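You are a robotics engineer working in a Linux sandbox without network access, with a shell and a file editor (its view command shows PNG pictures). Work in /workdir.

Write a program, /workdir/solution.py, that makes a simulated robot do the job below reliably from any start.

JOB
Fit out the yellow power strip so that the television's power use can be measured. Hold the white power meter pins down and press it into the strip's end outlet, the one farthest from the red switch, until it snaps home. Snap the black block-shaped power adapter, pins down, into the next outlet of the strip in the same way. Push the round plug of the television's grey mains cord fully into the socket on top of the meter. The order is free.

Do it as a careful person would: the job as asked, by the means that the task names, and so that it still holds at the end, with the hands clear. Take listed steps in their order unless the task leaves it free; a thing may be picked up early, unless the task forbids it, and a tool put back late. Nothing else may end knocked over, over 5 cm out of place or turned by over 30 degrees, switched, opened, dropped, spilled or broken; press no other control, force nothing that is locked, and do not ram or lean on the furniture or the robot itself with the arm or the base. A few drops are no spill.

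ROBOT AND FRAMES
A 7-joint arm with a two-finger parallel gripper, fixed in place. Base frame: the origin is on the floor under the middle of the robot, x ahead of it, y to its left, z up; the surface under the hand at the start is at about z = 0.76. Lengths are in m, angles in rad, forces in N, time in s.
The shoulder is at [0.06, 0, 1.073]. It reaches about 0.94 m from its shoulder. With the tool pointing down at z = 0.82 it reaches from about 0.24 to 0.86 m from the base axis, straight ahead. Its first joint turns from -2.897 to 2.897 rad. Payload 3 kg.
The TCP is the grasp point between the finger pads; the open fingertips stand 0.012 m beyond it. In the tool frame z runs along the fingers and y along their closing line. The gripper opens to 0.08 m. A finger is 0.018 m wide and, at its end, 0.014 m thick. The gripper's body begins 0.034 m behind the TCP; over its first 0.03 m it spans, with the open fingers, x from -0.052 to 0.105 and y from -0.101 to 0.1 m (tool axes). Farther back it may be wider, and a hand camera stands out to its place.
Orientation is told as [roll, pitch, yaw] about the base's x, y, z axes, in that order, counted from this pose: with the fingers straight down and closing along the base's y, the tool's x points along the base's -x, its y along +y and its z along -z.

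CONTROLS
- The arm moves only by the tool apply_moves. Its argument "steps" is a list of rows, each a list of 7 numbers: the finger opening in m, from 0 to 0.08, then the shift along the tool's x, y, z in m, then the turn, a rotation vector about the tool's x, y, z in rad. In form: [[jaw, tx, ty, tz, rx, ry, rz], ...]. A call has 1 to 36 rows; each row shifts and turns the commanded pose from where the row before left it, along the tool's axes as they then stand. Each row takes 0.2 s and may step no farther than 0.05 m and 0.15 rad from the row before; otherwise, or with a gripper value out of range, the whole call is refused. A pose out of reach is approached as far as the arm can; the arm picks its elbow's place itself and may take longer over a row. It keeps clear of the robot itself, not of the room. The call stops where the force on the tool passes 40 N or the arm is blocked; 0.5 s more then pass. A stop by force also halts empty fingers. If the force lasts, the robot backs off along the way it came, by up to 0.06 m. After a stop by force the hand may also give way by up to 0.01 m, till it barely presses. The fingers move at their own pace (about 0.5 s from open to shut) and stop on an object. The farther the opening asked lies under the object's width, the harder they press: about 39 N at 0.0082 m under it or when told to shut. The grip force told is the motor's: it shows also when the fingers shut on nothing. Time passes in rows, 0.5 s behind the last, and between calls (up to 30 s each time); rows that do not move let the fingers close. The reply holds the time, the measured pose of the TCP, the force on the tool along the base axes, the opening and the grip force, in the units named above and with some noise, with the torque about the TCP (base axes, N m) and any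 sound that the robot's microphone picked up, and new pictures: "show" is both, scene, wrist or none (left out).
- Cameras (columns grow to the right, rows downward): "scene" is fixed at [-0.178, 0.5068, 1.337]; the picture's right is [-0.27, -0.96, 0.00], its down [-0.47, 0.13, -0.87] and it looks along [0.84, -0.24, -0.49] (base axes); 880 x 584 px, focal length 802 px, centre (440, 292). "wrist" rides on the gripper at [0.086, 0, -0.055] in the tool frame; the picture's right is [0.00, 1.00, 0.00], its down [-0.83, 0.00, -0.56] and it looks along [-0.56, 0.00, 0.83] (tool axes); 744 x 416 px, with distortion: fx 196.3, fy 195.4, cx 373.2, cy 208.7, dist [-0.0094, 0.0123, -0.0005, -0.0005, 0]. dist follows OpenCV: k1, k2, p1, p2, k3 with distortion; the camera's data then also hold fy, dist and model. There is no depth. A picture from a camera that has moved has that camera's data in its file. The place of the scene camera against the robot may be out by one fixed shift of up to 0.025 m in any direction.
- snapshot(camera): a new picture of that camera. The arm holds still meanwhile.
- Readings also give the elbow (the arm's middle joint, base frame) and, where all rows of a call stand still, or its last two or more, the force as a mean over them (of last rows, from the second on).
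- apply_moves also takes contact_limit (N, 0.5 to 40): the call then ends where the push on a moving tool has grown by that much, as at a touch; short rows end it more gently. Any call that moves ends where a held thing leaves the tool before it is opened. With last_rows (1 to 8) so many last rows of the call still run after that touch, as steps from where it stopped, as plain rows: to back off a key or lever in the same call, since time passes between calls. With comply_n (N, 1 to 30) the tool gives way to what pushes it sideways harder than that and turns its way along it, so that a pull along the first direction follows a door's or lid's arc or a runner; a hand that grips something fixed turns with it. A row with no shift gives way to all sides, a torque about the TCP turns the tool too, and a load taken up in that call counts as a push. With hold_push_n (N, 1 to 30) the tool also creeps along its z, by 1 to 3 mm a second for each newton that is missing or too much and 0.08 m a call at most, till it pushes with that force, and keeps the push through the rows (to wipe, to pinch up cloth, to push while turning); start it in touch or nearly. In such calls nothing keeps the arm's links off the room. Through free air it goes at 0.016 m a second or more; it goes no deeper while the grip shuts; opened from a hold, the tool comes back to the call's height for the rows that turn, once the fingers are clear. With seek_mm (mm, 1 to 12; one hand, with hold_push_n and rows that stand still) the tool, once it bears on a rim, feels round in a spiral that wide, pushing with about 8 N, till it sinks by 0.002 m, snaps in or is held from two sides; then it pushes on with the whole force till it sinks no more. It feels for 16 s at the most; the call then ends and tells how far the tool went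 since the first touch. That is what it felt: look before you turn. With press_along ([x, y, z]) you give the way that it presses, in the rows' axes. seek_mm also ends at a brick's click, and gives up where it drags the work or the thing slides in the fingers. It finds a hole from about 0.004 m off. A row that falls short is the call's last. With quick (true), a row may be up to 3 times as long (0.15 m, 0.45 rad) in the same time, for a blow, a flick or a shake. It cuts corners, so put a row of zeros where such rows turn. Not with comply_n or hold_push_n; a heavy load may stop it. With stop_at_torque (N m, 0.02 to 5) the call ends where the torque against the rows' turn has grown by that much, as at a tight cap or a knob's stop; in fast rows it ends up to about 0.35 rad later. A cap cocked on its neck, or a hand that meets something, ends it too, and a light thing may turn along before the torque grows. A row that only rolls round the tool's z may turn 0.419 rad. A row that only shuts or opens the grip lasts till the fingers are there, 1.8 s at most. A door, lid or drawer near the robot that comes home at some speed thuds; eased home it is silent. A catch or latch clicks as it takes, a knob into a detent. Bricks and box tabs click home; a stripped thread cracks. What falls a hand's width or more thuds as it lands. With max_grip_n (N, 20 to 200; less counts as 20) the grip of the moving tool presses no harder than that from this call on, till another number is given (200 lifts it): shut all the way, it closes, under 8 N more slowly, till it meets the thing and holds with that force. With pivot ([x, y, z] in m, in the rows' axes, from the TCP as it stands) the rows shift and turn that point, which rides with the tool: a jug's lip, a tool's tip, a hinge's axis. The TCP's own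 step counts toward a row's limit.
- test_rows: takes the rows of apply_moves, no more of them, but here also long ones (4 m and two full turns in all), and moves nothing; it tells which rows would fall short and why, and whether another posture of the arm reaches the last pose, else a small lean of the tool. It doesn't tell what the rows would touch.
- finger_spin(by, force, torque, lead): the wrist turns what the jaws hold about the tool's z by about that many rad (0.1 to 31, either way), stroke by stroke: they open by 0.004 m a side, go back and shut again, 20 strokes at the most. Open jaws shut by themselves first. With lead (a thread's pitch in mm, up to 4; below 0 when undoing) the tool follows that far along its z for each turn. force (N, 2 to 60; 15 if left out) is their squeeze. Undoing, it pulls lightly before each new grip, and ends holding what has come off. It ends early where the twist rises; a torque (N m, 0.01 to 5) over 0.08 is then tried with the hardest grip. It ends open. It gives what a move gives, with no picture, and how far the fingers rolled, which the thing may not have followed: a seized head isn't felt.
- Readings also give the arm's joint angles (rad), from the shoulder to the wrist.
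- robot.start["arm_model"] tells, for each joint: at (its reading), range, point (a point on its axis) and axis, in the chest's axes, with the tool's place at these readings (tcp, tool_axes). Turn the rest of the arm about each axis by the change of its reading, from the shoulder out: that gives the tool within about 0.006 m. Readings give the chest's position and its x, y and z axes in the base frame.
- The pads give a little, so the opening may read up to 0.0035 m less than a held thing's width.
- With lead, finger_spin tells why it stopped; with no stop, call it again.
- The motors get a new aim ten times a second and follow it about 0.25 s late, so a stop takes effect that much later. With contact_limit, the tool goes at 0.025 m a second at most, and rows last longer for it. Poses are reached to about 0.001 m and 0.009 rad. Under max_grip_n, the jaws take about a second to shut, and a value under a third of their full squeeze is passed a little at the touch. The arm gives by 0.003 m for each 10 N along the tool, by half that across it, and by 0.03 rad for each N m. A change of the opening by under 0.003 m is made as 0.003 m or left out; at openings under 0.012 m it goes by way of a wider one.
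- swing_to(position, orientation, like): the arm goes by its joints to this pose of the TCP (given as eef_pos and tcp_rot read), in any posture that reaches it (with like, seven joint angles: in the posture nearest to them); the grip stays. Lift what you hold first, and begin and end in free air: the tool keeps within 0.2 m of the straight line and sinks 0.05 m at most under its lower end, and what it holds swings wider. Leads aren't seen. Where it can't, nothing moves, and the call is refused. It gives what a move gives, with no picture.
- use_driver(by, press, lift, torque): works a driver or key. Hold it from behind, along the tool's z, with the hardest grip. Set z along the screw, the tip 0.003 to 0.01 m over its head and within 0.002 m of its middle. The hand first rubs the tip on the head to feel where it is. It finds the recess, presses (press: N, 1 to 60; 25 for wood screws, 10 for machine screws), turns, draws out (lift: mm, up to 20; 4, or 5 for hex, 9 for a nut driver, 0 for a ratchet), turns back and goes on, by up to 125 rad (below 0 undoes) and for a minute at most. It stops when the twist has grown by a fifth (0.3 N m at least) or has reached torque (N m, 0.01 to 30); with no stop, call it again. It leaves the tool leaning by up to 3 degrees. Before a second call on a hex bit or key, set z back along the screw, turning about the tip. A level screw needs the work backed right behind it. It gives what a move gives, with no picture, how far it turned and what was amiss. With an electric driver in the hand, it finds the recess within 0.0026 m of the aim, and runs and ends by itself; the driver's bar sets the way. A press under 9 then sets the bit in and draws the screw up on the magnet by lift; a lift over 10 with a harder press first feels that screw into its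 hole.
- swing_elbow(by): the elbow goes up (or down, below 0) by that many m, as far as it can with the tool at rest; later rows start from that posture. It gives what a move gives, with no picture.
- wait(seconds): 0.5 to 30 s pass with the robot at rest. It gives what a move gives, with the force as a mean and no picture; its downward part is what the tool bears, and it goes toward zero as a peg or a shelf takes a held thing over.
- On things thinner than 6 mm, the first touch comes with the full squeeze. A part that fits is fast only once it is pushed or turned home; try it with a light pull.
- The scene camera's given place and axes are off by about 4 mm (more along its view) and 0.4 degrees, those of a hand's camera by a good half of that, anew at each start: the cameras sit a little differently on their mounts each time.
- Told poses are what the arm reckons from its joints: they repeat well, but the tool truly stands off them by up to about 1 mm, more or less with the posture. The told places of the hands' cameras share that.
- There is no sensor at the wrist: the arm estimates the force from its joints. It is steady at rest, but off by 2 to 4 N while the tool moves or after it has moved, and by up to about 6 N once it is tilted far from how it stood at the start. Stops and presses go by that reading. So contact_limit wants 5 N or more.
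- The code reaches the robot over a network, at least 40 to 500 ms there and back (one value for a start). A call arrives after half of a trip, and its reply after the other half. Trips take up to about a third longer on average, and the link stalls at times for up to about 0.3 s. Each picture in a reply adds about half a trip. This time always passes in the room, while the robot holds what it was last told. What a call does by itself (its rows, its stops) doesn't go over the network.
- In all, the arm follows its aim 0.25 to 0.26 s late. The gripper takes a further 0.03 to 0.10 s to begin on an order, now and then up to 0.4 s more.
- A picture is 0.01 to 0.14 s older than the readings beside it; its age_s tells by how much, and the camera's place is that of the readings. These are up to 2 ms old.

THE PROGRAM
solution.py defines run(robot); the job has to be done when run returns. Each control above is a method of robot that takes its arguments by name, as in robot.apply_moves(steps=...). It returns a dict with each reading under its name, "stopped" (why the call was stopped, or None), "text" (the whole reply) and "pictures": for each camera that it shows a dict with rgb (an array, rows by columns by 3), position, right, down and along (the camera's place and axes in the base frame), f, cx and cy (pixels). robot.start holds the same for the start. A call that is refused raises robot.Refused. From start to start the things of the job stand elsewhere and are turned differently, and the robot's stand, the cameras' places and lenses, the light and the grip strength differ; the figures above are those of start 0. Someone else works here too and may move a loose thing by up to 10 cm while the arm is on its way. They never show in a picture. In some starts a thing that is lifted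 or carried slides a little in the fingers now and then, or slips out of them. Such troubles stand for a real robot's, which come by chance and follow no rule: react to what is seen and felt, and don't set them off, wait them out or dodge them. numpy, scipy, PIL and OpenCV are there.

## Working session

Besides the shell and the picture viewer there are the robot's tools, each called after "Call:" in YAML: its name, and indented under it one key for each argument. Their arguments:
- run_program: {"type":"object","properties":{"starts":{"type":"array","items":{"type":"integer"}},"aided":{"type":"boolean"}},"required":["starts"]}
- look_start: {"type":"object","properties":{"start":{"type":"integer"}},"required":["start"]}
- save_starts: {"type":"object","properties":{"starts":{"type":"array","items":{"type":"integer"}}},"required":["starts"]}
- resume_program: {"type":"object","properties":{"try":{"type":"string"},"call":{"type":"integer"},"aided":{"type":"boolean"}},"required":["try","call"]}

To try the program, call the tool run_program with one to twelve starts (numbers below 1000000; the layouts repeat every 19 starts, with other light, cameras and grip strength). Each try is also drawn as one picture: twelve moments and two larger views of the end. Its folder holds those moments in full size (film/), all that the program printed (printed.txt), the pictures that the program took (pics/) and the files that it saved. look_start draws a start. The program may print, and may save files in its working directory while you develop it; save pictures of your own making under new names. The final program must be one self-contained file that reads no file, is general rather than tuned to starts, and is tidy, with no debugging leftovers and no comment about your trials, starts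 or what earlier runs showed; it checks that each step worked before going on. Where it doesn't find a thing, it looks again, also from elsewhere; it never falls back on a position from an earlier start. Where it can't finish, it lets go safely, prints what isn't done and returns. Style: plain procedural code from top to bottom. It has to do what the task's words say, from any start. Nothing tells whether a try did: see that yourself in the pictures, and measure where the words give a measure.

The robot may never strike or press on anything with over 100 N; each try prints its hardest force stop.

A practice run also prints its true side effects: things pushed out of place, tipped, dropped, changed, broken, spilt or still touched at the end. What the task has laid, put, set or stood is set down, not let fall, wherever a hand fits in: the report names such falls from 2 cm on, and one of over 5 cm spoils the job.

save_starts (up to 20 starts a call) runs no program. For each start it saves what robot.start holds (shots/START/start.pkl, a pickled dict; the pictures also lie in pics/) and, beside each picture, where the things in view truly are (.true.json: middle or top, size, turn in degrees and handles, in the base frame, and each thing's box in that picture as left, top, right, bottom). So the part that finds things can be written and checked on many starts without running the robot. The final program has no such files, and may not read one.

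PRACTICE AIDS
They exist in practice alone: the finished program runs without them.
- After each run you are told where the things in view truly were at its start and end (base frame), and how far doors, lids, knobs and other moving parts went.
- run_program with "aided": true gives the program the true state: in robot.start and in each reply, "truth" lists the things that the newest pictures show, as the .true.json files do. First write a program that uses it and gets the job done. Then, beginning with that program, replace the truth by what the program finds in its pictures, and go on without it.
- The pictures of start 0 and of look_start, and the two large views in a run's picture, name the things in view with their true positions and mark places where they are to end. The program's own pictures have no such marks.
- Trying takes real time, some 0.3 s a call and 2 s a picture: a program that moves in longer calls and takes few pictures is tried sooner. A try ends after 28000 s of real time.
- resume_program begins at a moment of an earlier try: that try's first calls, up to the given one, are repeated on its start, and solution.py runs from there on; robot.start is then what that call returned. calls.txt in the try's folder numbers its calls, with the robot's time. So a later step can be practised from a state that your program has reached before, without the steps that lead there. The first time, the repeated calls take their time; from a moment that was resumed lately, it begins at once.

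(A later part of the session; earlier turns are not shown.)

```bash
cd /workdir && cat src/a_head.py src/b_geom.py src/b_things.py src/c_arm.py
```

```text
"""Plug the adapter and the power meter into the strip, and the television into the meter.

Poses are 4x4 matrices, lengths are in metres and angles in degrees unless a name says otherwise.
The frame of each of the three things lies in its face, amid its pins, with the pins along -z;
a socket's frame lies in its plate. A thing is home when it has snapped and its frame meets its socket's.
"""
from collections import deque
from contextlib import suppress
from itertools import islice, product
from types import SimpleNamespace

import cv2
import numpy as np
from numpy.linalg import inv, norm
from scipy.ndimage import gaussian_filter1d, maximum_filter1d, rank_filter
from scipy.optimize import least_squares
from scipy.spatial.transform import Rotation

# ---------------------------------------------------------------- geometry

def frame(position=(0, 0, 0), axes=np.eye(3)):
    pose = np.eye(4)
    pose[:3, :3], pose[:3, 3] = axes, position
    return pose


def shift(x=0.0, y=0.0, z=0.0):
    return frame((x, y, z))


def turn(axis, degrees):
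    return frame(axes=Rotation.from_euler(axis, degrees, degrees=True).as_matrix())


def nudge(step):
    """The pose of a shift followed by a rotation vector."""
    return frame(step[:3], cv2.Rodrigues(np.asarray(step[3:], float))[0])


def step_between(a, b):
    """The shift and rotation vector, in the axes of a, that lead from a to b."""
    change = inv(a) @ b
    return np.r_[change[:3, 3], Rotation.from_matrix(change[:3, :3]).as_rotvec()]


def gap(a, b):
    """The distance and the angle between two poses."""
    step = step_between(a, b)
    return norm(step[:3]), np.degrees(norm(step[3:]))


def place(pose, points):
    return np.asarray(points) @ pose[:3, :3].T + pose[:3, 3]


def heading(vector):
    return np.degrees(np.arctan2(vector[1], vector[0]))


def level(vector):
    """The level unit vector with the same heading."""
    return turn("z", heading(vector))[:3, 0]


def tilt_of(pose):
    """The angle between a pose's z axis and the vertical."""
    return np.degrees(np.arccos(np.clip(pose[2, 2], -1, 1)))


def wrap(degrees):
    return (degrees + 180) % 360 - 180


def block(low, high, radius=0.0):
    """Points whose hull is a box with rounded edges."""
    low, high = np.array(low) + radius, np.array(high) - radius
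    octant = np.array([(i, j, 3 - i - j) for i in range(4) for j in range(4 - i)], float)
    octant *= radius / norm(octant, axis=1, keepdims=True)
    signs = [np.array([x, y, z]) for x in (-1, 1) for y in (-1, 1) for z in (-1, 1)]
    return np.unique(np.vstack([np.where(s > 0, high, low) + s * octant for s in signs]), axis=0)


def lattice(low, high, grain=0.01):
    """Points that fill a box."""
    ticks = [np.linspace(a, b, int((b - a) / grain) + 2) for a, b in zip(low, high)]
    return np.stack(np.meshgrid(*ticks), -1).reshape(-1, 3)


def lathe(profile):
    """Points of a body turned about z, from (radius, height) pairs."""
    angles = np.radians(np.arange(0, 360, 12))
    return np.array([(r * np.cos(a), r * np.sin(a), z) for r, z in profile for a in angles])


# ---------------------------------------------------------------- shapes

PINS = np.array([(-0.007, 0.0054, 0), (0.007, 0.0054, 0), (0, -0.0086, 0)])
PIN_LENGTH = 0.016
BLADES = [block(pin - (0.0009, 0.003, 0.0155), pin + (0.0009, 0.003, 0)) for pin in PINS]
PLATE_HEIGHT = 0.035
SEATED = 0.0035  # a thing that has snapped home is measured no higher than this over its plate
CEILING = 0.13  # no loose thing on the table is taller
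GRAIN = 0.005  # of the height map
END_OUTLET, NEXT_OUTLET, LAST_OUTLET = np.eye(4), shift(x=-0.1282), shift(x=-0.2514)
METER_SOCKET = shift(0.0018, -0.0003, 0.044)
SOCKETS = [END_OUTLET, NEXT_OUTLET, LAST_OUTLET, END_OUTLET @ METER_SOCKET]
NECK, NECK_WIDTH, CORD_WIDTH = (0, 0, 0.042), 0.0108, 0.0068
METER_KEYS = np.array([(-0.077, 0.011, 0.04), (-0.031, 0.027, 0.049)])
CORD_ARCH = lattice((-0.02, -0.02, 0.05), (0.02, 0.02, 0.095))  # where the stiff cord bends behind the plug
CORD_STUB = block((-0.0205, 0.032, 0.037), (-0.0165, 0.041, 0.041))

# seat: where it belongs, in the strip's frame; parts: convex pieces of the shape;
# channel and sign: the colour step at its edge (0: either way);
# mark, girth, anchor: the patch by which it is spotted, the patch's radius and where that lies;
# rests: the attitudes in which it may lie, each tried at every yaw_step;
# stages: how it may be set down after a tumble, as (steps likely left, axis, angles), and room: with how much round it;
# clearance: how high it is carried over what is in its way.
STRIP = SimpleNamespace(
    name="power strip", channel="yellow", sign=1,
    parts=[block((-0.325, -0.031, -0.035), (0.035, 0.031, -0.001), 0.006)], feet=[],
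    mark=lambda view: view.red > 0.15, girth=(0.006, 0.02), anchor=(-0.301, 0, 0),
    rests=[np.eye(4)], yaw_step=10)
ADAPTER = SimpleNamespace(
    name="adapter", seat=NEXT_OUTLET, channel="bright", sign=-1,
    parts=[block((-0.0233, -0.0341, 0.0007), (0.0233, 0.0289, 0.0453), 0.0035)], feet=BLADES,
    mark=lambda view: (view.bright < 0.45) | (view.bright < 0.75) & (view.pale > 0.35 * view.bright),
    girth=(0.014, 0.042), anchor=(0, -0.002, 0.023),
    rests=[np.eye(4), turn("x", 90), turn("y", 90), turn("x", 35), turn("y", 35)], yaw_step=36,
    stages=[(0, "x", [37, -37]), (0.5, "y", [90, -90]), (0.5, "x", [90]), (1.6, "x", [0])],
    room=0.075, clearance=0.022)
METER = SimpleNamespace(
    name="power meter", seat=END_OUTLET, channel="pale", sign=1,
    parts=[block((-0.0968, -0.03, 0.004), (0.0287, 0.03, 0.0428), 0.0042)], feet=BLADES,
    mark=lambda view: view.pale > 0.6, girth=(0.014, 0.045), anchor=(-0.034, 0, 0.023),
    rests=[turn("y", -14), turn("x", 90), turn("x", 180), turn("x", 35), turn("y", 90)], yaw_step=36,
    stages=[(0, "y", [-14]), (0.1, "y", [10]), (0.6, "x", [50, -50]), (1, "y", [90, -90]), (2, "x", [90, -90])],
    room=0.12, clearance=0.01)
PLUG = SimpleNamespace(
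    name="television plug", seat=END_OUTLET @ METER_SOCKET, channel="grey", sign=0,
    parts=[lathe([(0.0178, 0), (0.0183, 0.003), (0.0179, 0.008), (0.0165, 0.013), (0.0137, 0.018), (0.0095, 0.023)]),
           lathe([(0.0095, 0.023), (0.0067, 0.03)]), lathe([(0.0067, 0.03), (0.0056, 0.05)])], feet=BLADES,
    mark=lambda view: view.grey > 0.28, girth=(0.012, 0.026), anchor=(0, 0, 0.01),
    rests=[turn("y", 10), turn("y", 45), turn("y", 80), turn("y", 107)], yaw_step=45,
    stages=[(0, "y", [0]), (0.3, "y", [20]), (0.7, "y", [45]), (1.2, "y", [70]), (2, "y", [105])],
    room=0.12, clearance=0.01)
THINGS = (ADAPTER, METER, PLUG)

# The hand, in the tool's frame; the finger is drawn with its pad at y = 0.
FINGER = [block((-0.009, 0, -0.01), (0.009, 0.014, 0.012)),
          np.vstack([block((-0.009, 0.008, 0), (0.009, 0.015, 0.001)),
                     block((-0.012, 0.008, -0.036), (0.012, 0.03, -0.035))])]
CAMERA = np.array([0.086, 0.0, -0.055])
BODY = np.vstack([lattice((-0.02, -0.1, -0.05), (0.02, 0.1, -0.034), 0.012),
                  lattice((-0.032, -0.1, -0.09), (0.032, 0.1, -0.05), 0.015),
                  lattice((-0.052, -0.03, -0.09), (-0.03, 0.03, -0.038)),
                  place(frame(CAMERA) @ turn("y", -34), lattice((-0.02, -0.02, -0.038), (0.02, 0.02, 0.002)))])
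WRIST = lathe([(0.06, -0.13), (0.06, -0.17), (0.07, -0.21), (0.07, -0.25), (0.07, -0.29)])
PALM_EDGE = (0.02, 0, -0.036)
LINE_OF_SIGHT = lattice((0.025, -0.008, -0.03), (0.06, 0.008, 0.005))


# ---------------------------------------------------------------- the arm

state = SimpleNamespace()
OPEN, SHUT = 0.08, 0.0
DOWN = turn("y", 180)
CARRY_STRIDE = 0.012
ELBOW_UP, ELBOW_ASIDE = 0.1, 1.3  # how far the third joint may turn, in rad


class Trouble(Exception):
    """A step did not work; the words say why."""


class OutOfReach(Trouble):
    pass


def tool_at(position, yaw, lean=0.0):
    """A tool pose with level jaws; a lean above zero lowers the camera's side."""
    return frame(position) @ turn("z", yaw) @ turn("y", -lean) @ DOWN


def tool_of(reply):
    return frame(reply["eef_pos"], Rotation.from_euler("xyz", reply["tcp_rot"]).as_matrix()) @ DOWN


def hand():
    return tool_of(state.reply)


def lean_and_yaw(tool):
    """A tool's attitude as a yaw, followed by a rotation vector about a level axis."""
    axis = np.cross([0, 0, -1], tool[:3, 2])
    lean = axis / np.sinc(np.arccos(np.clip(-tool[2, 2], -1, 1)) / np.pi)
    return lean, heading((nudge(np.r_[0, 0, 0, -lean]) @ tool @ DOWN)[:3, 0])


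def arm_pose(joints):
    """The tool's pose and Jacobian at these joint angles."""
    model, pose, axes, points = state.model, frame(state.chest), [], []
    for angle, at, axis, point in zip(joints, model["at"], model["axis"], model["point"]):
        axes.append(pose[:3, :3] @ axis)
        points.append(place(pose, point))
        swing = cv2.Rodrigues(np.array(axis) * (angle - at))[0]
        pose = pose @ frame(point - swing @ point, swing)
    pose = pose @ frame(model["tcp"], np.transpose(model["tool_axes"]))
    return pose, np.vstack([np.cross(axes, pose[:3, 3] - points).T, np.transpose(axes)])


def posture(goal, margin=0.06):
    """Joint angles that reach this tool pose with the elbow up, or None."""
    low, high = np.transpose(state.model["range"]) + [[margin], [-margin]]
    low[2], high[2] = -state.swivel, state.swivel
    azimuth = heading(goal[:3, 3] - state.model["point"][0])
    middle = np.degrees(low[6] + high[6]) / 2
    roll = middle + wrap(azimuth - lean_and_yaw(goal)[1] - middle)
    joints = np.clip([np.radians(azimuth), 0.5, 0, 1.6, 0, 1.0, np.radians(roll)], low, high)
    weight = np.array([1, 1, 1, 0.3, 0.3, 0.3])
    for _ in range(25):
        pose, jacobian = arm_pose(joints)
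        error = weight * np.r_[goal[:3, 3] - pose[:3, 3], cv2.Rodrigues(goal[:3, :3] @ pose[:3, :3].T)[0].ravel()]
        if norm(error) < 5e-4:
            return joints
        freedom = np.array([1, 1, 0.1, 1, 1, 1, 1])
        for _ in range(2):
            effect = jacobian * weight[:, None] * freedom
            change = freedom * (effect.T @ np.linalg.solve(effect @ effect.T + 4e-4 * np.eye(6), error))
            at_stop = joints == np.where(change > 0, high, low)
            freedom = np.where(at_stop, 0, 1) if at_stop.any() else freedom
        joints = np.clip(joints + change * min(1, 0.5 / (abs(change).max() + 1e-9)), low, high)
    return None


def way_between(start, goal, stride=0.045, twist=0.13):
    """Evenly spaced tool poses from near the hand to the goal, turning the way that the wrist allows."""
    (lean0, yaw0), (lean1, yaw1) = lean_and_yaw(start), lean_and_yaw(goal)
    spin, now = wrap(yaw1 - yaw0), state.reply["joint angles"]
    then = posture(goal, margin=0) if abs(spin) > 20 else None
    if then is not None:
        roll = np.degrees(then[6] - now[6] + then[4] * np.cos(then[5]) - now[4] * np.cos(now[5]))
        allowed = heading(goal[:3, 3]) - heading(start[:3, 3]) - roll
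        spin = allowed + wrap(spin - allowed)
    line = goal[:3, 3] - start[:3, 3]
    count = int(max(norm(line) / stride, np.hypot(np.radians(spin), norm(lean1 - lean0)) / twist)) + 1
    return [nudge(np.r_[start[:3, 3] + line * t, lean0 + (lean1 - lean0) * t]) @ turn("z", yaw0 + spin * t) @ DOWN
            for t in np.linspace(0, 1, count + 1)]


def send(steps, **options):
    """Run steps of the tool with the present jaw setting; tell whether all of them ran."""
    for first in range(0, len(steps), 36):
        rows = [[state.jaw, *map(float, step)] for step in steps[first:first + 36]]
        state.reply = state.robot.apply_moves(steps=rows, **options)
        if "snap" in str(state.reply.get("heard")):
            state.snapped.add(state.task)
        if state.reply["stopped"]:
            return False
    return True


def has_snapped():
    return state.task in state.snapped


def rest(rows, **options):
    return send(np.zeros((rows, 6)), **options)


def set_jaw(opening):
    state.jaw = opening
    rest(4)


def move(goal, stride=0.045, twist=0.13, within=0.004, **options):
    """Go straight to a tool pose; tell whether the hand got there."""
    for _ in range(3):
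        way = way_between(hand(), goal, stride, twist)
        if not send([step_between(a, b) for a, b in zip(way, way[1:])], **options):
            return False
        distance, angle = gap(hand(), goal)
        if distance < within and angle < 1.0:
            return True
    return distance < 2 * within + 0.002 and angle < 3.0


def raised(pose, height):
    """The pose, lifted to this height above the table if it is lower."""
    return shift(z=max(0, state.table + height - pose[2, 3])) @ pose


def drawn_in(tool):
    """The tool pose, drawn toward the robot until it is in reach."""
    inward = -level(tool[:3, 3])
    for back in np.arange(0, 0.3, 0.02):
        if posture(frame(back * inward) @ tool) is not None:
            return frame(back * inward) @ tool
    raise OutOfReach("a place is out of reach")


def travel(goal):
    """Take the empty hand to a tool pose, well above the things on the table."""
    over = drawn_in(raised(goal, state.headroom))
    if hand()[2, 3] < state.table + state.headroom - 0.01:
        lifted = raised(hand(), state.headroom)
        with suppress(OutOfReach):
            lifted = drawn_in(lifted)
        move(lifted, within=0.01)
    orientation = Rotation.from_matrix((over @ DOWN)[:3, :3]).as_euler("xyz")
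    try:
        state.reply = state.robot.swing_to(position=over[:3, 3].tolist(), orientation=orientation.tolist(),
                                           like=posture(over).tolist())
    except state.robot.Refused:
        move(over)
    if gap(hand(), goal)[0] > 0.004 and not move(goal):
        raise Trouble("the hand was stopped on its way")


def begin(robot):
    state.robot, state.reply, state.jaw = robot, robot.start, OPEN
    state.model, state.chest = robot.start["arm_model"], robot.start["chest position"]
    state.table, state.headroom, state.mount = 0.76, 0.2, np.eye(4)
    state.places, state.views, state.load, state.calibrated = {}, deque(maxlen=16), None, False
    state.task, state.snapped, state.home = None, set(), []
    state.blocked, state.barred, state.remedy, state.swivel = [], False, None, ELBOW_UP
```

```bash
cd /workdir && cat src/d_see.py src/e_find.py
```

```text
# ---------------------------------------------------------------- seeing

def project(view, points):
    """Pixel positions of points given in the base frame."""
    seen = place(inv(view.told @ state.mount), points)
    return seen[..., :2] / np.maximum(seen[..., 2:], 0.005) * view.lens.diagonal()[:2] + view.lens[:2, 2]


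def sample(image, pixels):
    pixels = np.atleast_3d(pixels).astype(np.float32)
    return cv2.remap(image, pixels, None, cv2.INTER_LINEAR)


def cover(view, parts):
    """A mask of the pixels that these convex parts, given in the base frame, cover."""
    mask = np.zeros(view.rgb.shape[:2], np.uint8)
    for part in parts:
        hull = cv2.convexHull(np.round(np.clip(project(view, part), -3e3, 3e3) * 16).astype(np.int32))
        cv2.fillConvexPoly(mask, hull, 1, shift=4)
    return mask


def without_meter(view):
    """The paleness without that of the seated meter: the plug is darker than its case and bluer than its display."""
    if METER not in state.home or state.load is not None or view.told[2, 3] < state.table + CEILING:
        return view.pale
    meter = cover(view, [place(state.places[STRIP.name] @ METER.seat, METER.parts[0])]) & view.clear
    if meter.sum() < 200:
        return view.pale
    colours = cv2.GaussianBlur(view.rgb, (0, 0), 0.7).clip(1)
    _, green, blue = cv2.split(colours / np.percentile(colours[meter > 0], 85, axis=0))
    grey = np.clip((1 - green) / 0.45, 0, 1) * np.clip((blue / green - 0.96) / 0.08, 0, 1)
    return np.float32(view.pale * np.where(cv2.dilate(meter, np.ones((5, 5))), grey, 1))


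def view_of(reply):
    """The hand camera's picture, with colour channels that are scaled to the table's colour.

    clear marks what the hand does not hide; room tells how far down from the ceiling each line of sight is free.
    """
    picture = reply["pictures"]["wrist"]
    axes = Rotation.from_matrix(np.transpose([picture[key] for key in ("right", "down", "along")])).as_matrix()
    lens = np.array([[picture["f"], 0, picture["cx"]], [0, picture["fy"], picture["cy"]], [0, 0, 1]])
    raw = picture["rgb"].astype(np.float32)
    source, _ = cv2.initUndistortRectifyMap(lens, np.array(picture["dist"]), None, lens, raw.shape[1::-1], cv2.CV_32FC2)
    view = SimpleNamespace(rgb=cv2.remap(raw, source, None, cv2.INTER_CUBIC), lens=lens,
                           told=frame(picture["position"], axes), tool=tool_of(reply))
    red, green, blue = cv2.split(cv2.GaussianBlur(view.rgb, (0, 0), 0.7))
    teal = (green > 1.4 * red) & (blue > 1.3 * red) & (green > 30)
    table = np.median(view.rgb[teal], axis=0) if teal.any() else np.array([35.0, 110.0, 100.0])
    view.bright = np.maximum(green, red) / table[1]
    view.pale = np.maximum(np.minimum(red, blue) - green * table[0] / table[1], 0) / (table[1] - table[0])
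    view.yellow = np.maximum(np.minimum(red, green) - blue, 0) / table[1]
    view.red = np.maximum(red - 1.5 * np.maximum(green, blue), 0) / table[1]
    fingers = [(part + [0, reply["opening"] / 2, 0]) * [1, side, 1] for part in FINGER for side in (-1, 1)]
    hidden = cover(view, [place(view.tool, part) for part in fingers])
    hidden[int(project(view, place(view.tool, PALM_EDGE))[1]):] = 1
    view.clear = cv2.erode(sample(np.ones_like(hidden), source) * (1 - hidden), np.ones((5, 5)), borderValue=0)
    view.grey = without_meter(view)
    bare = (view.pale < 0.3 * view.bright) & (blue > 0.6 * green) & (view.bright > 0.4)
    room = np.where(bare, CEILING, (view.yellow > 0.35) * (CEILING - PLATE_HEIGHT))
    view.room = cv2.erode(np.float32(view.clear * room), np.ones((3, 3)))
    return view


def look(tool=None):
    if tool is not None:
        travel(tool)
    rest(1, show="wrist")
    view = view_of(state.reply)
    if tool is not None:
        state.views.append(view)
    return view


def grid(plane, half, grain):
    """Points that cover a square in the xy plane of a pose."""
    ticks = np.arange(-round(half / grain), round(half / grain) + 1) * grain
    x, y = np.meshgrid(ticks, ticks)
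    return place(plane, np.dstack([x, y, 0 * x]))


def find_slots(view, guess, reach=0.012, turns=(0,)):
    """The pixel positions of a socket's three slots, sought near the guess; None if they are not seen."""
    grain = 0.00025
    x, y = grid(np.eye(4), 0.016, grain).transpose(2, 0, 1)[:2]
    pattern = sum((abs(x - u) < 0.0015) & (abs(y - v) < 0.0039) for u, v, _ in PINS)
    pattern = cv2.GaussianBlur(1 - pattern.astype(np.float32), (0, 0), 2.5)
    found = []
    for angle in turns:
        plane = guess @ turn("z", angle)
        image = sample(view.bright, project(view, grid(plane, 0.016 + reach, grain)))
        _, score, _, (column, row) = cv2.minMaxLoc(cv2.matchTemplate(image, pattern, cv2.TM_CCOEFF_NORMED))
        found.append((score, plane @ shift(column * grain - reach, row * grain - reach),
                      image[row:row + len(x), column:column + len(x)]))
    score, plane, patch = max(found, key=lambda entry: entry[0])
    if score < 0.7:
        return None
    slots = PINS.copy()
    for slot in slots:
        for _ in range(3):
            window = (abs(x - slot[0]) < 0.0035) & (abs(y - slot[1]) < 0.006)
            plate, hole = np.percentile(patch[window], 80), patch[window].min()
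            dark = window * np.clip((plate - patch) / (plate - hole + 1e-6) - 0.15, 1e-6, 0.5)
            slot[:2] = (dark * x).sum() / dark.sum(), (dark * y).sum() / dark.sum()
    pixels = project(view, place(plane, slots))
    return pixels if sample(view.clear, pixels[None]).all() else None


def outline(view, pose, parts):
    """Points on a shape's visible silhouette, in the shape's frame, and its outward normals there."""
    hulls, points, normals, owner = [], [], [], []
    for index, part in enumerate(parts):
        pixels = project(view, place(pose, part))
        ring = cv2.convexHull(pixels.astype(np.float32), returnPoints=False).ravel()
        hulls.append(pixels[ring].astype(np.float32))
        ring = np.r_[ring, ring[0]]
        sides = np.diff(pixels[ring], axis=0)
        run = np.r_[0, np.cumsum(norm(sides, axis=1))]
        stops = np.linspace(0, run[-1], int(min(run[-1] / 2 + 1, 120)), endpoint=False)
        along = sides[np.searchsorted(run[1:-1], stops, side="right")]
        points.append(np.transpose([np.interp(stops, run, column) for column in part[ring].T]))
        normals.append(along[:, ::-1] * [1, -1] / (norm(along, axis=1, keepdims=True) + 1e-9))
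        owner += [index] * len(stops)
    points, normals = np.vstack(points), np.vstack(normals)
    pixels = project(view, place(pose, points))
    keep = sample(view.clear, pixels[None])[0] > 0
    for index, hull in enumerate(hulls if len(hulls) > 1 else []):
        keep &= [other == index or cv2.pointPolygonTest(hull, tuple(pixel), False) < 0
                 for other, pixel in zip(owner, pixels + normals)]
    return points[keep], normals[keep]


def find_edges(view, thing, pixels, normals, reach):
    """How far along each normal the thing's edge lies, in pixels, and how plain it is (0 to 1)."""
    ticks = np.arange(-reach - 3, reach + 3.1, 0.5)
    line = pixels[:, None] + ticks[:, None] * normals[:, None]
    profile = sample(getattr(view, thing.channel), line)
    inside, outside = profile[:, :-10], profile[:, 10:]
    sign = thing.sign or np.where(profile[:, -1:] > 1.3 * profile[:, :1] + 0.2, -1, 1)
    slope = sign * (profile[:, 3:-7] - profile[:, 7:-3])
    contrast = sign * (inside - outside) / (np.maximum(inside, outside) + 0.1)
    before, here, after, ticks = slope[:, :-2], slope[:, 1:-1], slope[:, 2:], ticks[6:-6]
    plain = np.clip(contrast[:, 1:-1] * 3 - 0.5, 0, 1) * (here >= before) * (here > after)
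    plain *= sample(view.clear, line[:, 6:-6])
    steep = np.maximum(here, 0) / (slope.max(axis=1, keepdims=True) + 1e-6)
    best = np.arange(len(pixels)), np.argmax(plain * (1 + steep) * (1 - 0.5 * (ticks / reach) ** 2), axis=1)
    bend = np.minimum(before[best] - 2 * here[best] + after[best], -1e-6)
    return ticks[best[1]] + np.clip(0.25 * (before[best] - after[best]) / bend, -0.5, 0.5), plain[best]


def fit(views, thing, pose, reaches=(10, 8, 6, 5, 4, 3, 2, 2), doubts=lambda pose: []):
    """Fit a thing's silhouette to the views; give its pose and the share of the outline that agrees.

    doubts(pose) lists how far a pose strays from what else is known of it, in standard deviations.
    """
    share = 0.0
    for reach in reaches:
        edges = []
        for view in views:
            points, normals = outline(view, pose, thing.parts)
            if len(points):
                pixels = project(view, place(pose, points))
                offset, plain = find_edges(view, thing, pixels, normals, reach)
                edges.append((view, points, normals, (pixels * normals).sum(axis=1) + offset, plain))
        if sum(len(edge[1]) for edge in edges) < 12:
            return pose, 0.0

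        def misses(pose):
            return np.concatenate([(project(view, place(pose, points)) * normals).sum(axis=1) - target
                                   for view, points, normals, target, _ in edges] + [doubts(pose)])

        plain, miss = np.concatenate([edge[4] for edge in edges]), misses(pose)
        scale = np.array([0.001] * 3 + [0.02] * 3)
        slopes = np.transpose([(misses(pose @ nudge(step)) - miss) * 10 for step in np.diag(scale / 10)])
        step, weight = np.zeros(6), np.ones(len(miss))
        for _ in range(4):
            left = (miss + slopes @ step)[:len(plain)]
            weight[:len(plain)] = plain / (1 + (left / (0.3 * reach)) ** 2)
            step = -np.linalg.solve(slopes.T * weight @ slopes + 0.1 * np.eye(6), slopes.T * weight @ miss)
        pose, share = pose @ nudge(step * scale), np.mean((plain > 0.3) & (abs(left) < 1.2))
    return pose, share


def close_up(view, centre, radius, size=72):
    """An enlarged part of a view."""
    pixel = project(view, centre)
    zoom = size / 2 / norm(project(view, centre + radius * view.told[:3, 0]) - pixel)
    warp = np.array([[zoom, 0, size / 2 - zoom * pixel[0]], [0, zoom, size / 2 - zoom * pixel[1]], [0, 0, 1]])
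    return SimpleNamespace(told=view.told, lens=warp @ view.lens, zoom=zoom,
                           rgb=cv2.warpAffine(view.rgb, warp[:2], (size, size)),
                           clear=cv2.warpAffine(view.clear, warp[:2], (size, size)))


def pin_evidence(view, thing, pose, twists=(0,)):
    """For each twist of a thing about its z axis, how well its pins explain the picture there.

    The pins mirror their surroundings, so each face may have any colour.
    """
    view = close_up(view, place(pose, (0, 0, -PIN_LENGTH / 2)), 0.026, 84)
    camera = place(inv(pose), (view.told @ state.mount)[:3, 3])
    body = cover(view, [place(pose, part) for part in thing.parts])
    window = cover(view, [place(pose, lathe([(0.015, 0), (0.015, -0.015)]))]) & view.clear
    rim = cv2.morphologyEx(body, cv2.MORPH_GRADIENT, np.ones((7, 7)))
    window = (window & (1 - rim) & (1 - body if camera[2] > 0 else 1)) > 0
    if window.sum() < 200:
        return np.zeros(len(twists))
    rows, columns = np.array(np.nonzero(window)) / len(window) - 0.5
    backdrop = [rows ** i * columns ** j for i in range(5) for j in range(5 - i)] + [body[window]]
    colours = np.log(np.maximum(view.rgb[window], 0) + 20)

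    def unexplained(terms):
        terms = np.array(terms, float)
        weights = np.linalg.solve(terms @ terms.T + 1e-6 * np.eye(len(terms)), terms @ colours)
        return np.sum((colours - terms.T @ weights) ** 2)

    evidence = []
    for twist in twists:
        eye, faces, nearer = place(turn("z", -twist), camera), [], np.zeros_like(body)
        for index in np.argsort(norm(PINS - eye, axis=1)):
            for axis in range(3):
                side = np.sign(eye[axis] - BLADES[index][:, axis].mean()) * BLADES[index][:, axis]
                face = cover(view, [place(pose @ turn("z", twist), BLADES[index][side == side.max()])]) & (1 - nearer)
                faces.append(cv2.GaussianBlur(face.astype(np.float32), (0, 0), 0.8 * view.zoom)[window])
                nearer |= face
        evidence.append(np.log(unexplained(backdrop) / unexplained(backdrop + faces)))
    return np.array(evidence)


# ---------------------------------------------------------------- finding

def lowest(thing, pose):
    """The height of the thing's lowest point above the table."""
    return place(pose, np.vstack(thing.parts + thing.feet))[:, 2].min() - state.table


def resting(thing, spot, attitude, floor=0.0):
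    """The pose of a thing that rests at this spot, on the table or on something as high as the floor."""
    pose = frame(spot) @ attitude @ inv(frame(thing.anchor))
    return shift(z=floor - lowest(thing, pose)) @ pose


def best_fit(views, thing, spot, floor=0.0):
    """Fit the thing at a spot, starting from every way in which it may lie; give its pose and share."""
    def doubts(pose):
        return [(lowest(thing, pose) - floor) / (0.001 if len(views) == 1 else 0.008)]

    guesses = [fit(views, thing, resting(thing, spot, turn("z", yaw) @ attitude, floor), (12, 8, 5), doubts)
               for attitude in thing.rests for yaw in range(0, 360, thing.yaw_step)]
    guesses.sort(key=lambda guess: -guess[1])
    return max((fit(views, thing, pose @ shift(x=slide), doubts=doubts) for pose, _ in guesses[:4]
                for slide in (0, -0.012, 0.012, -0.025, 0.025)), key=lambda guess: guess[1])


def spots(views, thing, middle, half):
    """Places level with the middle where the views show a patch of the thing's colour and size; nearest first."""
    grain = 0.002
    points = grid(frame(middle), half, grain)
    seen = sum(sample(view.clear, project(view, points)) for view in views)
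    marked = sum(sample(thing.mark(view) * view.clear, project(view, points)) for view in views)
    patches = cv2.morphologyEx(np.uint8((marked == seen) & (seen > 0)), cv2.MORPH_CLOSE, np.ones((3, 3)))
    girth = cv2.GaussianBlur(cv2.distanceTransform(patches, cv2.DIST_L2, 5), (0, 0), 1) * grain
    peaks = (girth == cv2.dilate(girth, np.ones((21, 21)))) & (girth > thing.girth[0]) & (girth < thing.girth[1])
    found = []
    for row, column in np.argwhere(peaks):
        spot, ring = points[row, column], int(2.2 * girth[row, column] / grain)
        around = patches[max(row - ring, 0):row + ring + 1, max(column - ring, 0):column + ring + 1]
        if 0.3 < norm(spot[:2]) < 0.95 and around.mean() < 0.65:
            found.append(spot)
    return sorted(found, key=lambda spot: norm(spot - middle))


def sightings(view, thing):
    """Poses that the thing may have in an overview, the likeliest first."""
    below = [*view.told[:2, 3], state.table + 0.03]
    found = [best_fit([view], thing, spot) for spot in spots([view], thing, below, 0.5)]
    return [pose for pose, share in sorted(found, key=lambda entry: -entry[1]) if share > 0.45]


def viewpoint(spot, yaw, lean=0.0, height=0.11):
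    """A tool pose over a spot, with a yaw that is counted from the arm's own direction."""
    return drawn_in(tool_at(spot + [0, 0, height], heading(spot) + yaw, lean))


def look_round(spot):
    return [look(viewpoint(spot, yaw, height=0.125)) for yaw in (160, 40, -80)]


def look_wide(spot):
    """Look toward a spot from farther out, to see what stands round it."""
    for yaw in (-20, 100, 195):
        back = spot - 0.08 * turn("z", heading(spot) + yaw)[:3, 0]
        look(viewpoint(back, yaw, height=state.table + state.headroom - spot[2]))


def slots_in(views, guess, sockets, reach, turns):
    """For each socket of a thing that a view shows: the view, the slots in the thing's frame, and their pixels."""
    seen = [(view, place(socket, PINS), find_slots(view, guess @ socket, reach, turns))
            for view in views for socket in sockets]
    return [entry for entry in seen if entry[2] is not None]


def calibrate(views, strip):
    """Find the strip, the table's height and how the camera sits, from the outlets' slots."""
    seen = slots_in(views, strip, SOCKETS[:2], 0.016, (0,))
    if len({id(view) for view, _, _ in seen}) < 4:
        return None

    def placed(values):
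        return strip @ nudge([*values[6:9], 0, 0, values[9]])

    def misses(values):
        state.mount = nudge(values[:6])
        return np.concatenate([(project(view, place(placed(values), slots)) - pixels).ravel()
                               for view, slots, pixels in seen] + [values[:6] / 0.02])

    values = least_squares(misses, np.zeros(10), x_scale=0.01, loss="soft_l1", f_scale=0.3).x
    if misses(values).std() > 0.45:
        state.mount = np.eye(4)
        return None
    state.table, state.calibrated = placed(values)[2, 3] - PLATE_HEIGHT, True
    return placed(values)


def measure_sockets(views, guess, sockets, reach=0.012):
    """Correct the place and yaw of a thing by the slots of its sockets; None if none is seen."""
    seen = slots_in(views, guess, sockets, reach, (0, -8, 8))
    if not seen:
        return None

    def placed(values):
        return guess @ nudge([values[0], values[1], 0, 0, 0, values[2]])

    answer = least_squares(lambda values: np.concatenate(
        [(project(view, place(placed(values), slots)) - pixels).ravel() for view, slots, pixels in seen]),
        np.zeros(3), x_scale=0.01, loss="soft_l1", f_scale=0.5)
    return placed(answer.x) if np.median(abs(answer.fun)) < 1 else None


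def like_poses(thing, pose):
    """The poses in which a box-shaped thing has nearly the same silhouette."""
    quarter = 90 if thing is ADAPTER else 180
    middle = frame(thing.anchor)
    return [pose @ middle @ turn("z", end) @ turn("y", side) @ inv(middle)
            for end in (0, 180) for side in range(0, 360, quarter)]


def stub_darkness(views, pose):
    """How much darker than its surroundings the place of the adapter's cord stub is."""
    darkness = []
    for view in views:
        free = view.clear & (1 - cv2.dilate(cover(view, [place(pose, ADAPTER.parts[0])]), np.ones((3, 3))))
        stub = cover(view, [place(pose, CORD_STUB)])
        around = cv2.dilate(stub, np.ones((11, 11))) & (1 - cv2.dilate(stub, np.ones((5, 5)))) & free
        if (stub & free).sum() > 8 and around.any():
            darkness.append(1 - view.bright[stub & free > 0].mean() / np.median(view.bright[around > 0]))
    return np.mean(darkness) if darkness else 0.0


def right_way_round(views, thing, pose):
    """Tell by pins, slots and cord which of the like poses the adapter or the meter has; None if none fits."""
    def signs(pose):
        pins = [pin_evidence(view, thing, pose)[0] for view in views]
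        worth = sum(evidence - 0.4 for evidence in pins if evidence)
        if thing is ADAPTER:
            return min(worth / 4, 0.3) + 2 * stub_darkness(views, pose)
        facing = [view for view in views if (inv(pose @ METER_SOCKET) @ view.told)[2, 3] > 0.03]
        return worth + sum(find_slots(view, pose @ METER_SOCKET, 0.004) is not None for view in facing)

    print("signs", np.round(sorted(map(signs, like_poses(thing, pose)))[::-1][:3], 2))
    pose = max(like_poses(thing, pose), key=signs)
    return fit(views, thing, pose, (4, 3, 2))[0] if signs(pose) > 0.25 else None


def inspect_strip(pose):
    """Look at the strip from close by; give its exact pose, or None if it is not there."""
    pose = shift(*pose[:2, 3], state.table + PLATE_HEIGHT) @ turn("z", heading(pose[:3, 0]))
    stations = (-0.12, 170, -20), (-0.06, 100, 0), (-0.12, 30, -15), (-0.02, 10, 20), (-0.06, -80, 0)
    views = [look(viewpoint(place(pose, (along, 0, 0)), yaw, lean, 0.16 if METER in state.home else 0.1))
             for along, yaw, lean in stations]
    return measure_sockets(views, pose, SOCKETS, 0.016) if state.calibrated else calibrate(views, pose)


def depth_in(socket, pose):
    """How far a thing's face stands over a socket that its pins are in; infinite if they are not."""
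    offset = step_between(socket, pose)
    print("depth", np.round(offset * [1e3, 1e3, 1e3, 57.3, 57.3, 57.3], 1))
    entered = norm(offset[:2]) < 0.015 and -0.005 < offset[2] < PIN_LENGTH - 0.004 and tilt_of(pose) < 12
    return offset[2] if entered else np.inf


def seen_in_socket(views, thing, guess):
    """The pose of a thing whose pins the views show in its socket, or None.

    The plug's cord may hide much of its outline; then it counts that it has snapped and covers the slots.
    """
    socket, (pose, share) = state.places[STRIP.name] @ thing.seat, fit(views, thing, guess)
    print("in socket", thing.name, round(share, 2))
    covered = thing is PLUG and share > 0.2 and not slots_in(views, socket, SOCKETS[:1], 0.012, (0,))
    if covered and share < 0.65 and has_snapped() and np.isfinite(depth_in(socket, guess)):
        return socket
    return pose if np.isfinite(depth_in(socket, pose)) and share > (0.3 if covered else 0.5) else None


def by_strip(point):
    """Whether a point lies over the strip or close beside it."""
    return inside(place(inv(state.places[STRIP.name]), point) * [1, 1, 0], STRIP, 0.07)


def make_out(views, thing, guess):
    """The pose and share of the thing that the views show near a guess, on the table or on top of the others."""
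    def worth(entry):
        ceiling = 0.1 if by_strip(place(entry[0], thing.anchor)) else 0.03
        return entry[1] * (-0.01 < lowest(thing, entry[0]) < ceiling)

    best, spot = fit(views, thing, guess), place(guess, thing.anchor)
    for floor in (0, PLATE_HEIGHT, PLATE_HEIGHT + METER_SOCKET[2, 3]):
        middle = np.r_[spot[:2], state.table + floor + 0.025]
        for near in spots(views, thing, middle, 0.16)[:2] or [middle]:
            if worth(best) < 0.75 and (floor == 0 or by_strip(near)):
                best = max(best, best_fit(views, thing, near, floor), key=worth)
    return best[0], worth(best)


def inspect(thing, pose):
    """Look round the place of a pose from close by; give the thing's exact pose, or None if it is not there."""
    if thing is STRIP:
        return inspect_strip(pose)
    for _ in range(2):
        spot = place(pose, thing.anchor)
        views = look_round(spot)
        seated = seen_in_socket(views, thing, pose)
        if seated is not None:
            return seated
        pose, share = make_out(views, thing, pose)
        print("inspect", thing.name, round(share, 2), np.round(place(pose, thing.anchor), 3), round(tilt_of(pose)), round(lowest(thing, pose), 3))
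        if share < 0.45 or norm(place(pose, thing.anchor)[:2] - spot[:2]) < 0.04:
            break
    if share < 0.64:
        return None
    return pose if thing is PLUG else right_way_round(views, thing, pose)


def guesses_for(thing):
    """Where the thing was last known to be, the meter's top for a lost plug, and then what overviews show."""
    if thing.name in state.places:
        yield state.places[thing.name]
        if thing is PLUG:
            yield state.places[STRIP.name] @ PLUG.seat @ shift(x=-0.03)
    near = state.places.get(thing.name, state.places.get(STRIP.name, hand()))[:3, 3]
    for swing, radius in ((0, 0.52), (-20, 0.45), (15, 0.66), (-45, 0.6), (45, 0.45)):
        azimuth = heading(near) + swing
        lookout = tool_at(place(turn("z", azimuth), (radius, 0, state.table + 0.32)), azimuth + 180, -25)
        yield from sightings(look(drawn_in(lookout)), thing)[:2]


def note(thing, pose):
    """Keep a thing's pose in mind; what is plugged into the strip goes with the strip."""
    state.places[thing.name] = pose
    for seated in state.home:
        state.places[seated.name] = state.places[STRIP.name] @ seated.seat


def find(thing):
    for guess in guesses_for(thing):
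        try:
            pose = inspect(thing, guess)
        except OutOfReach:
            continue
        if pose is not None:
            note(thing, pose)
            return pose
    raise Trouble(f"the {thing.name} was not found")
```

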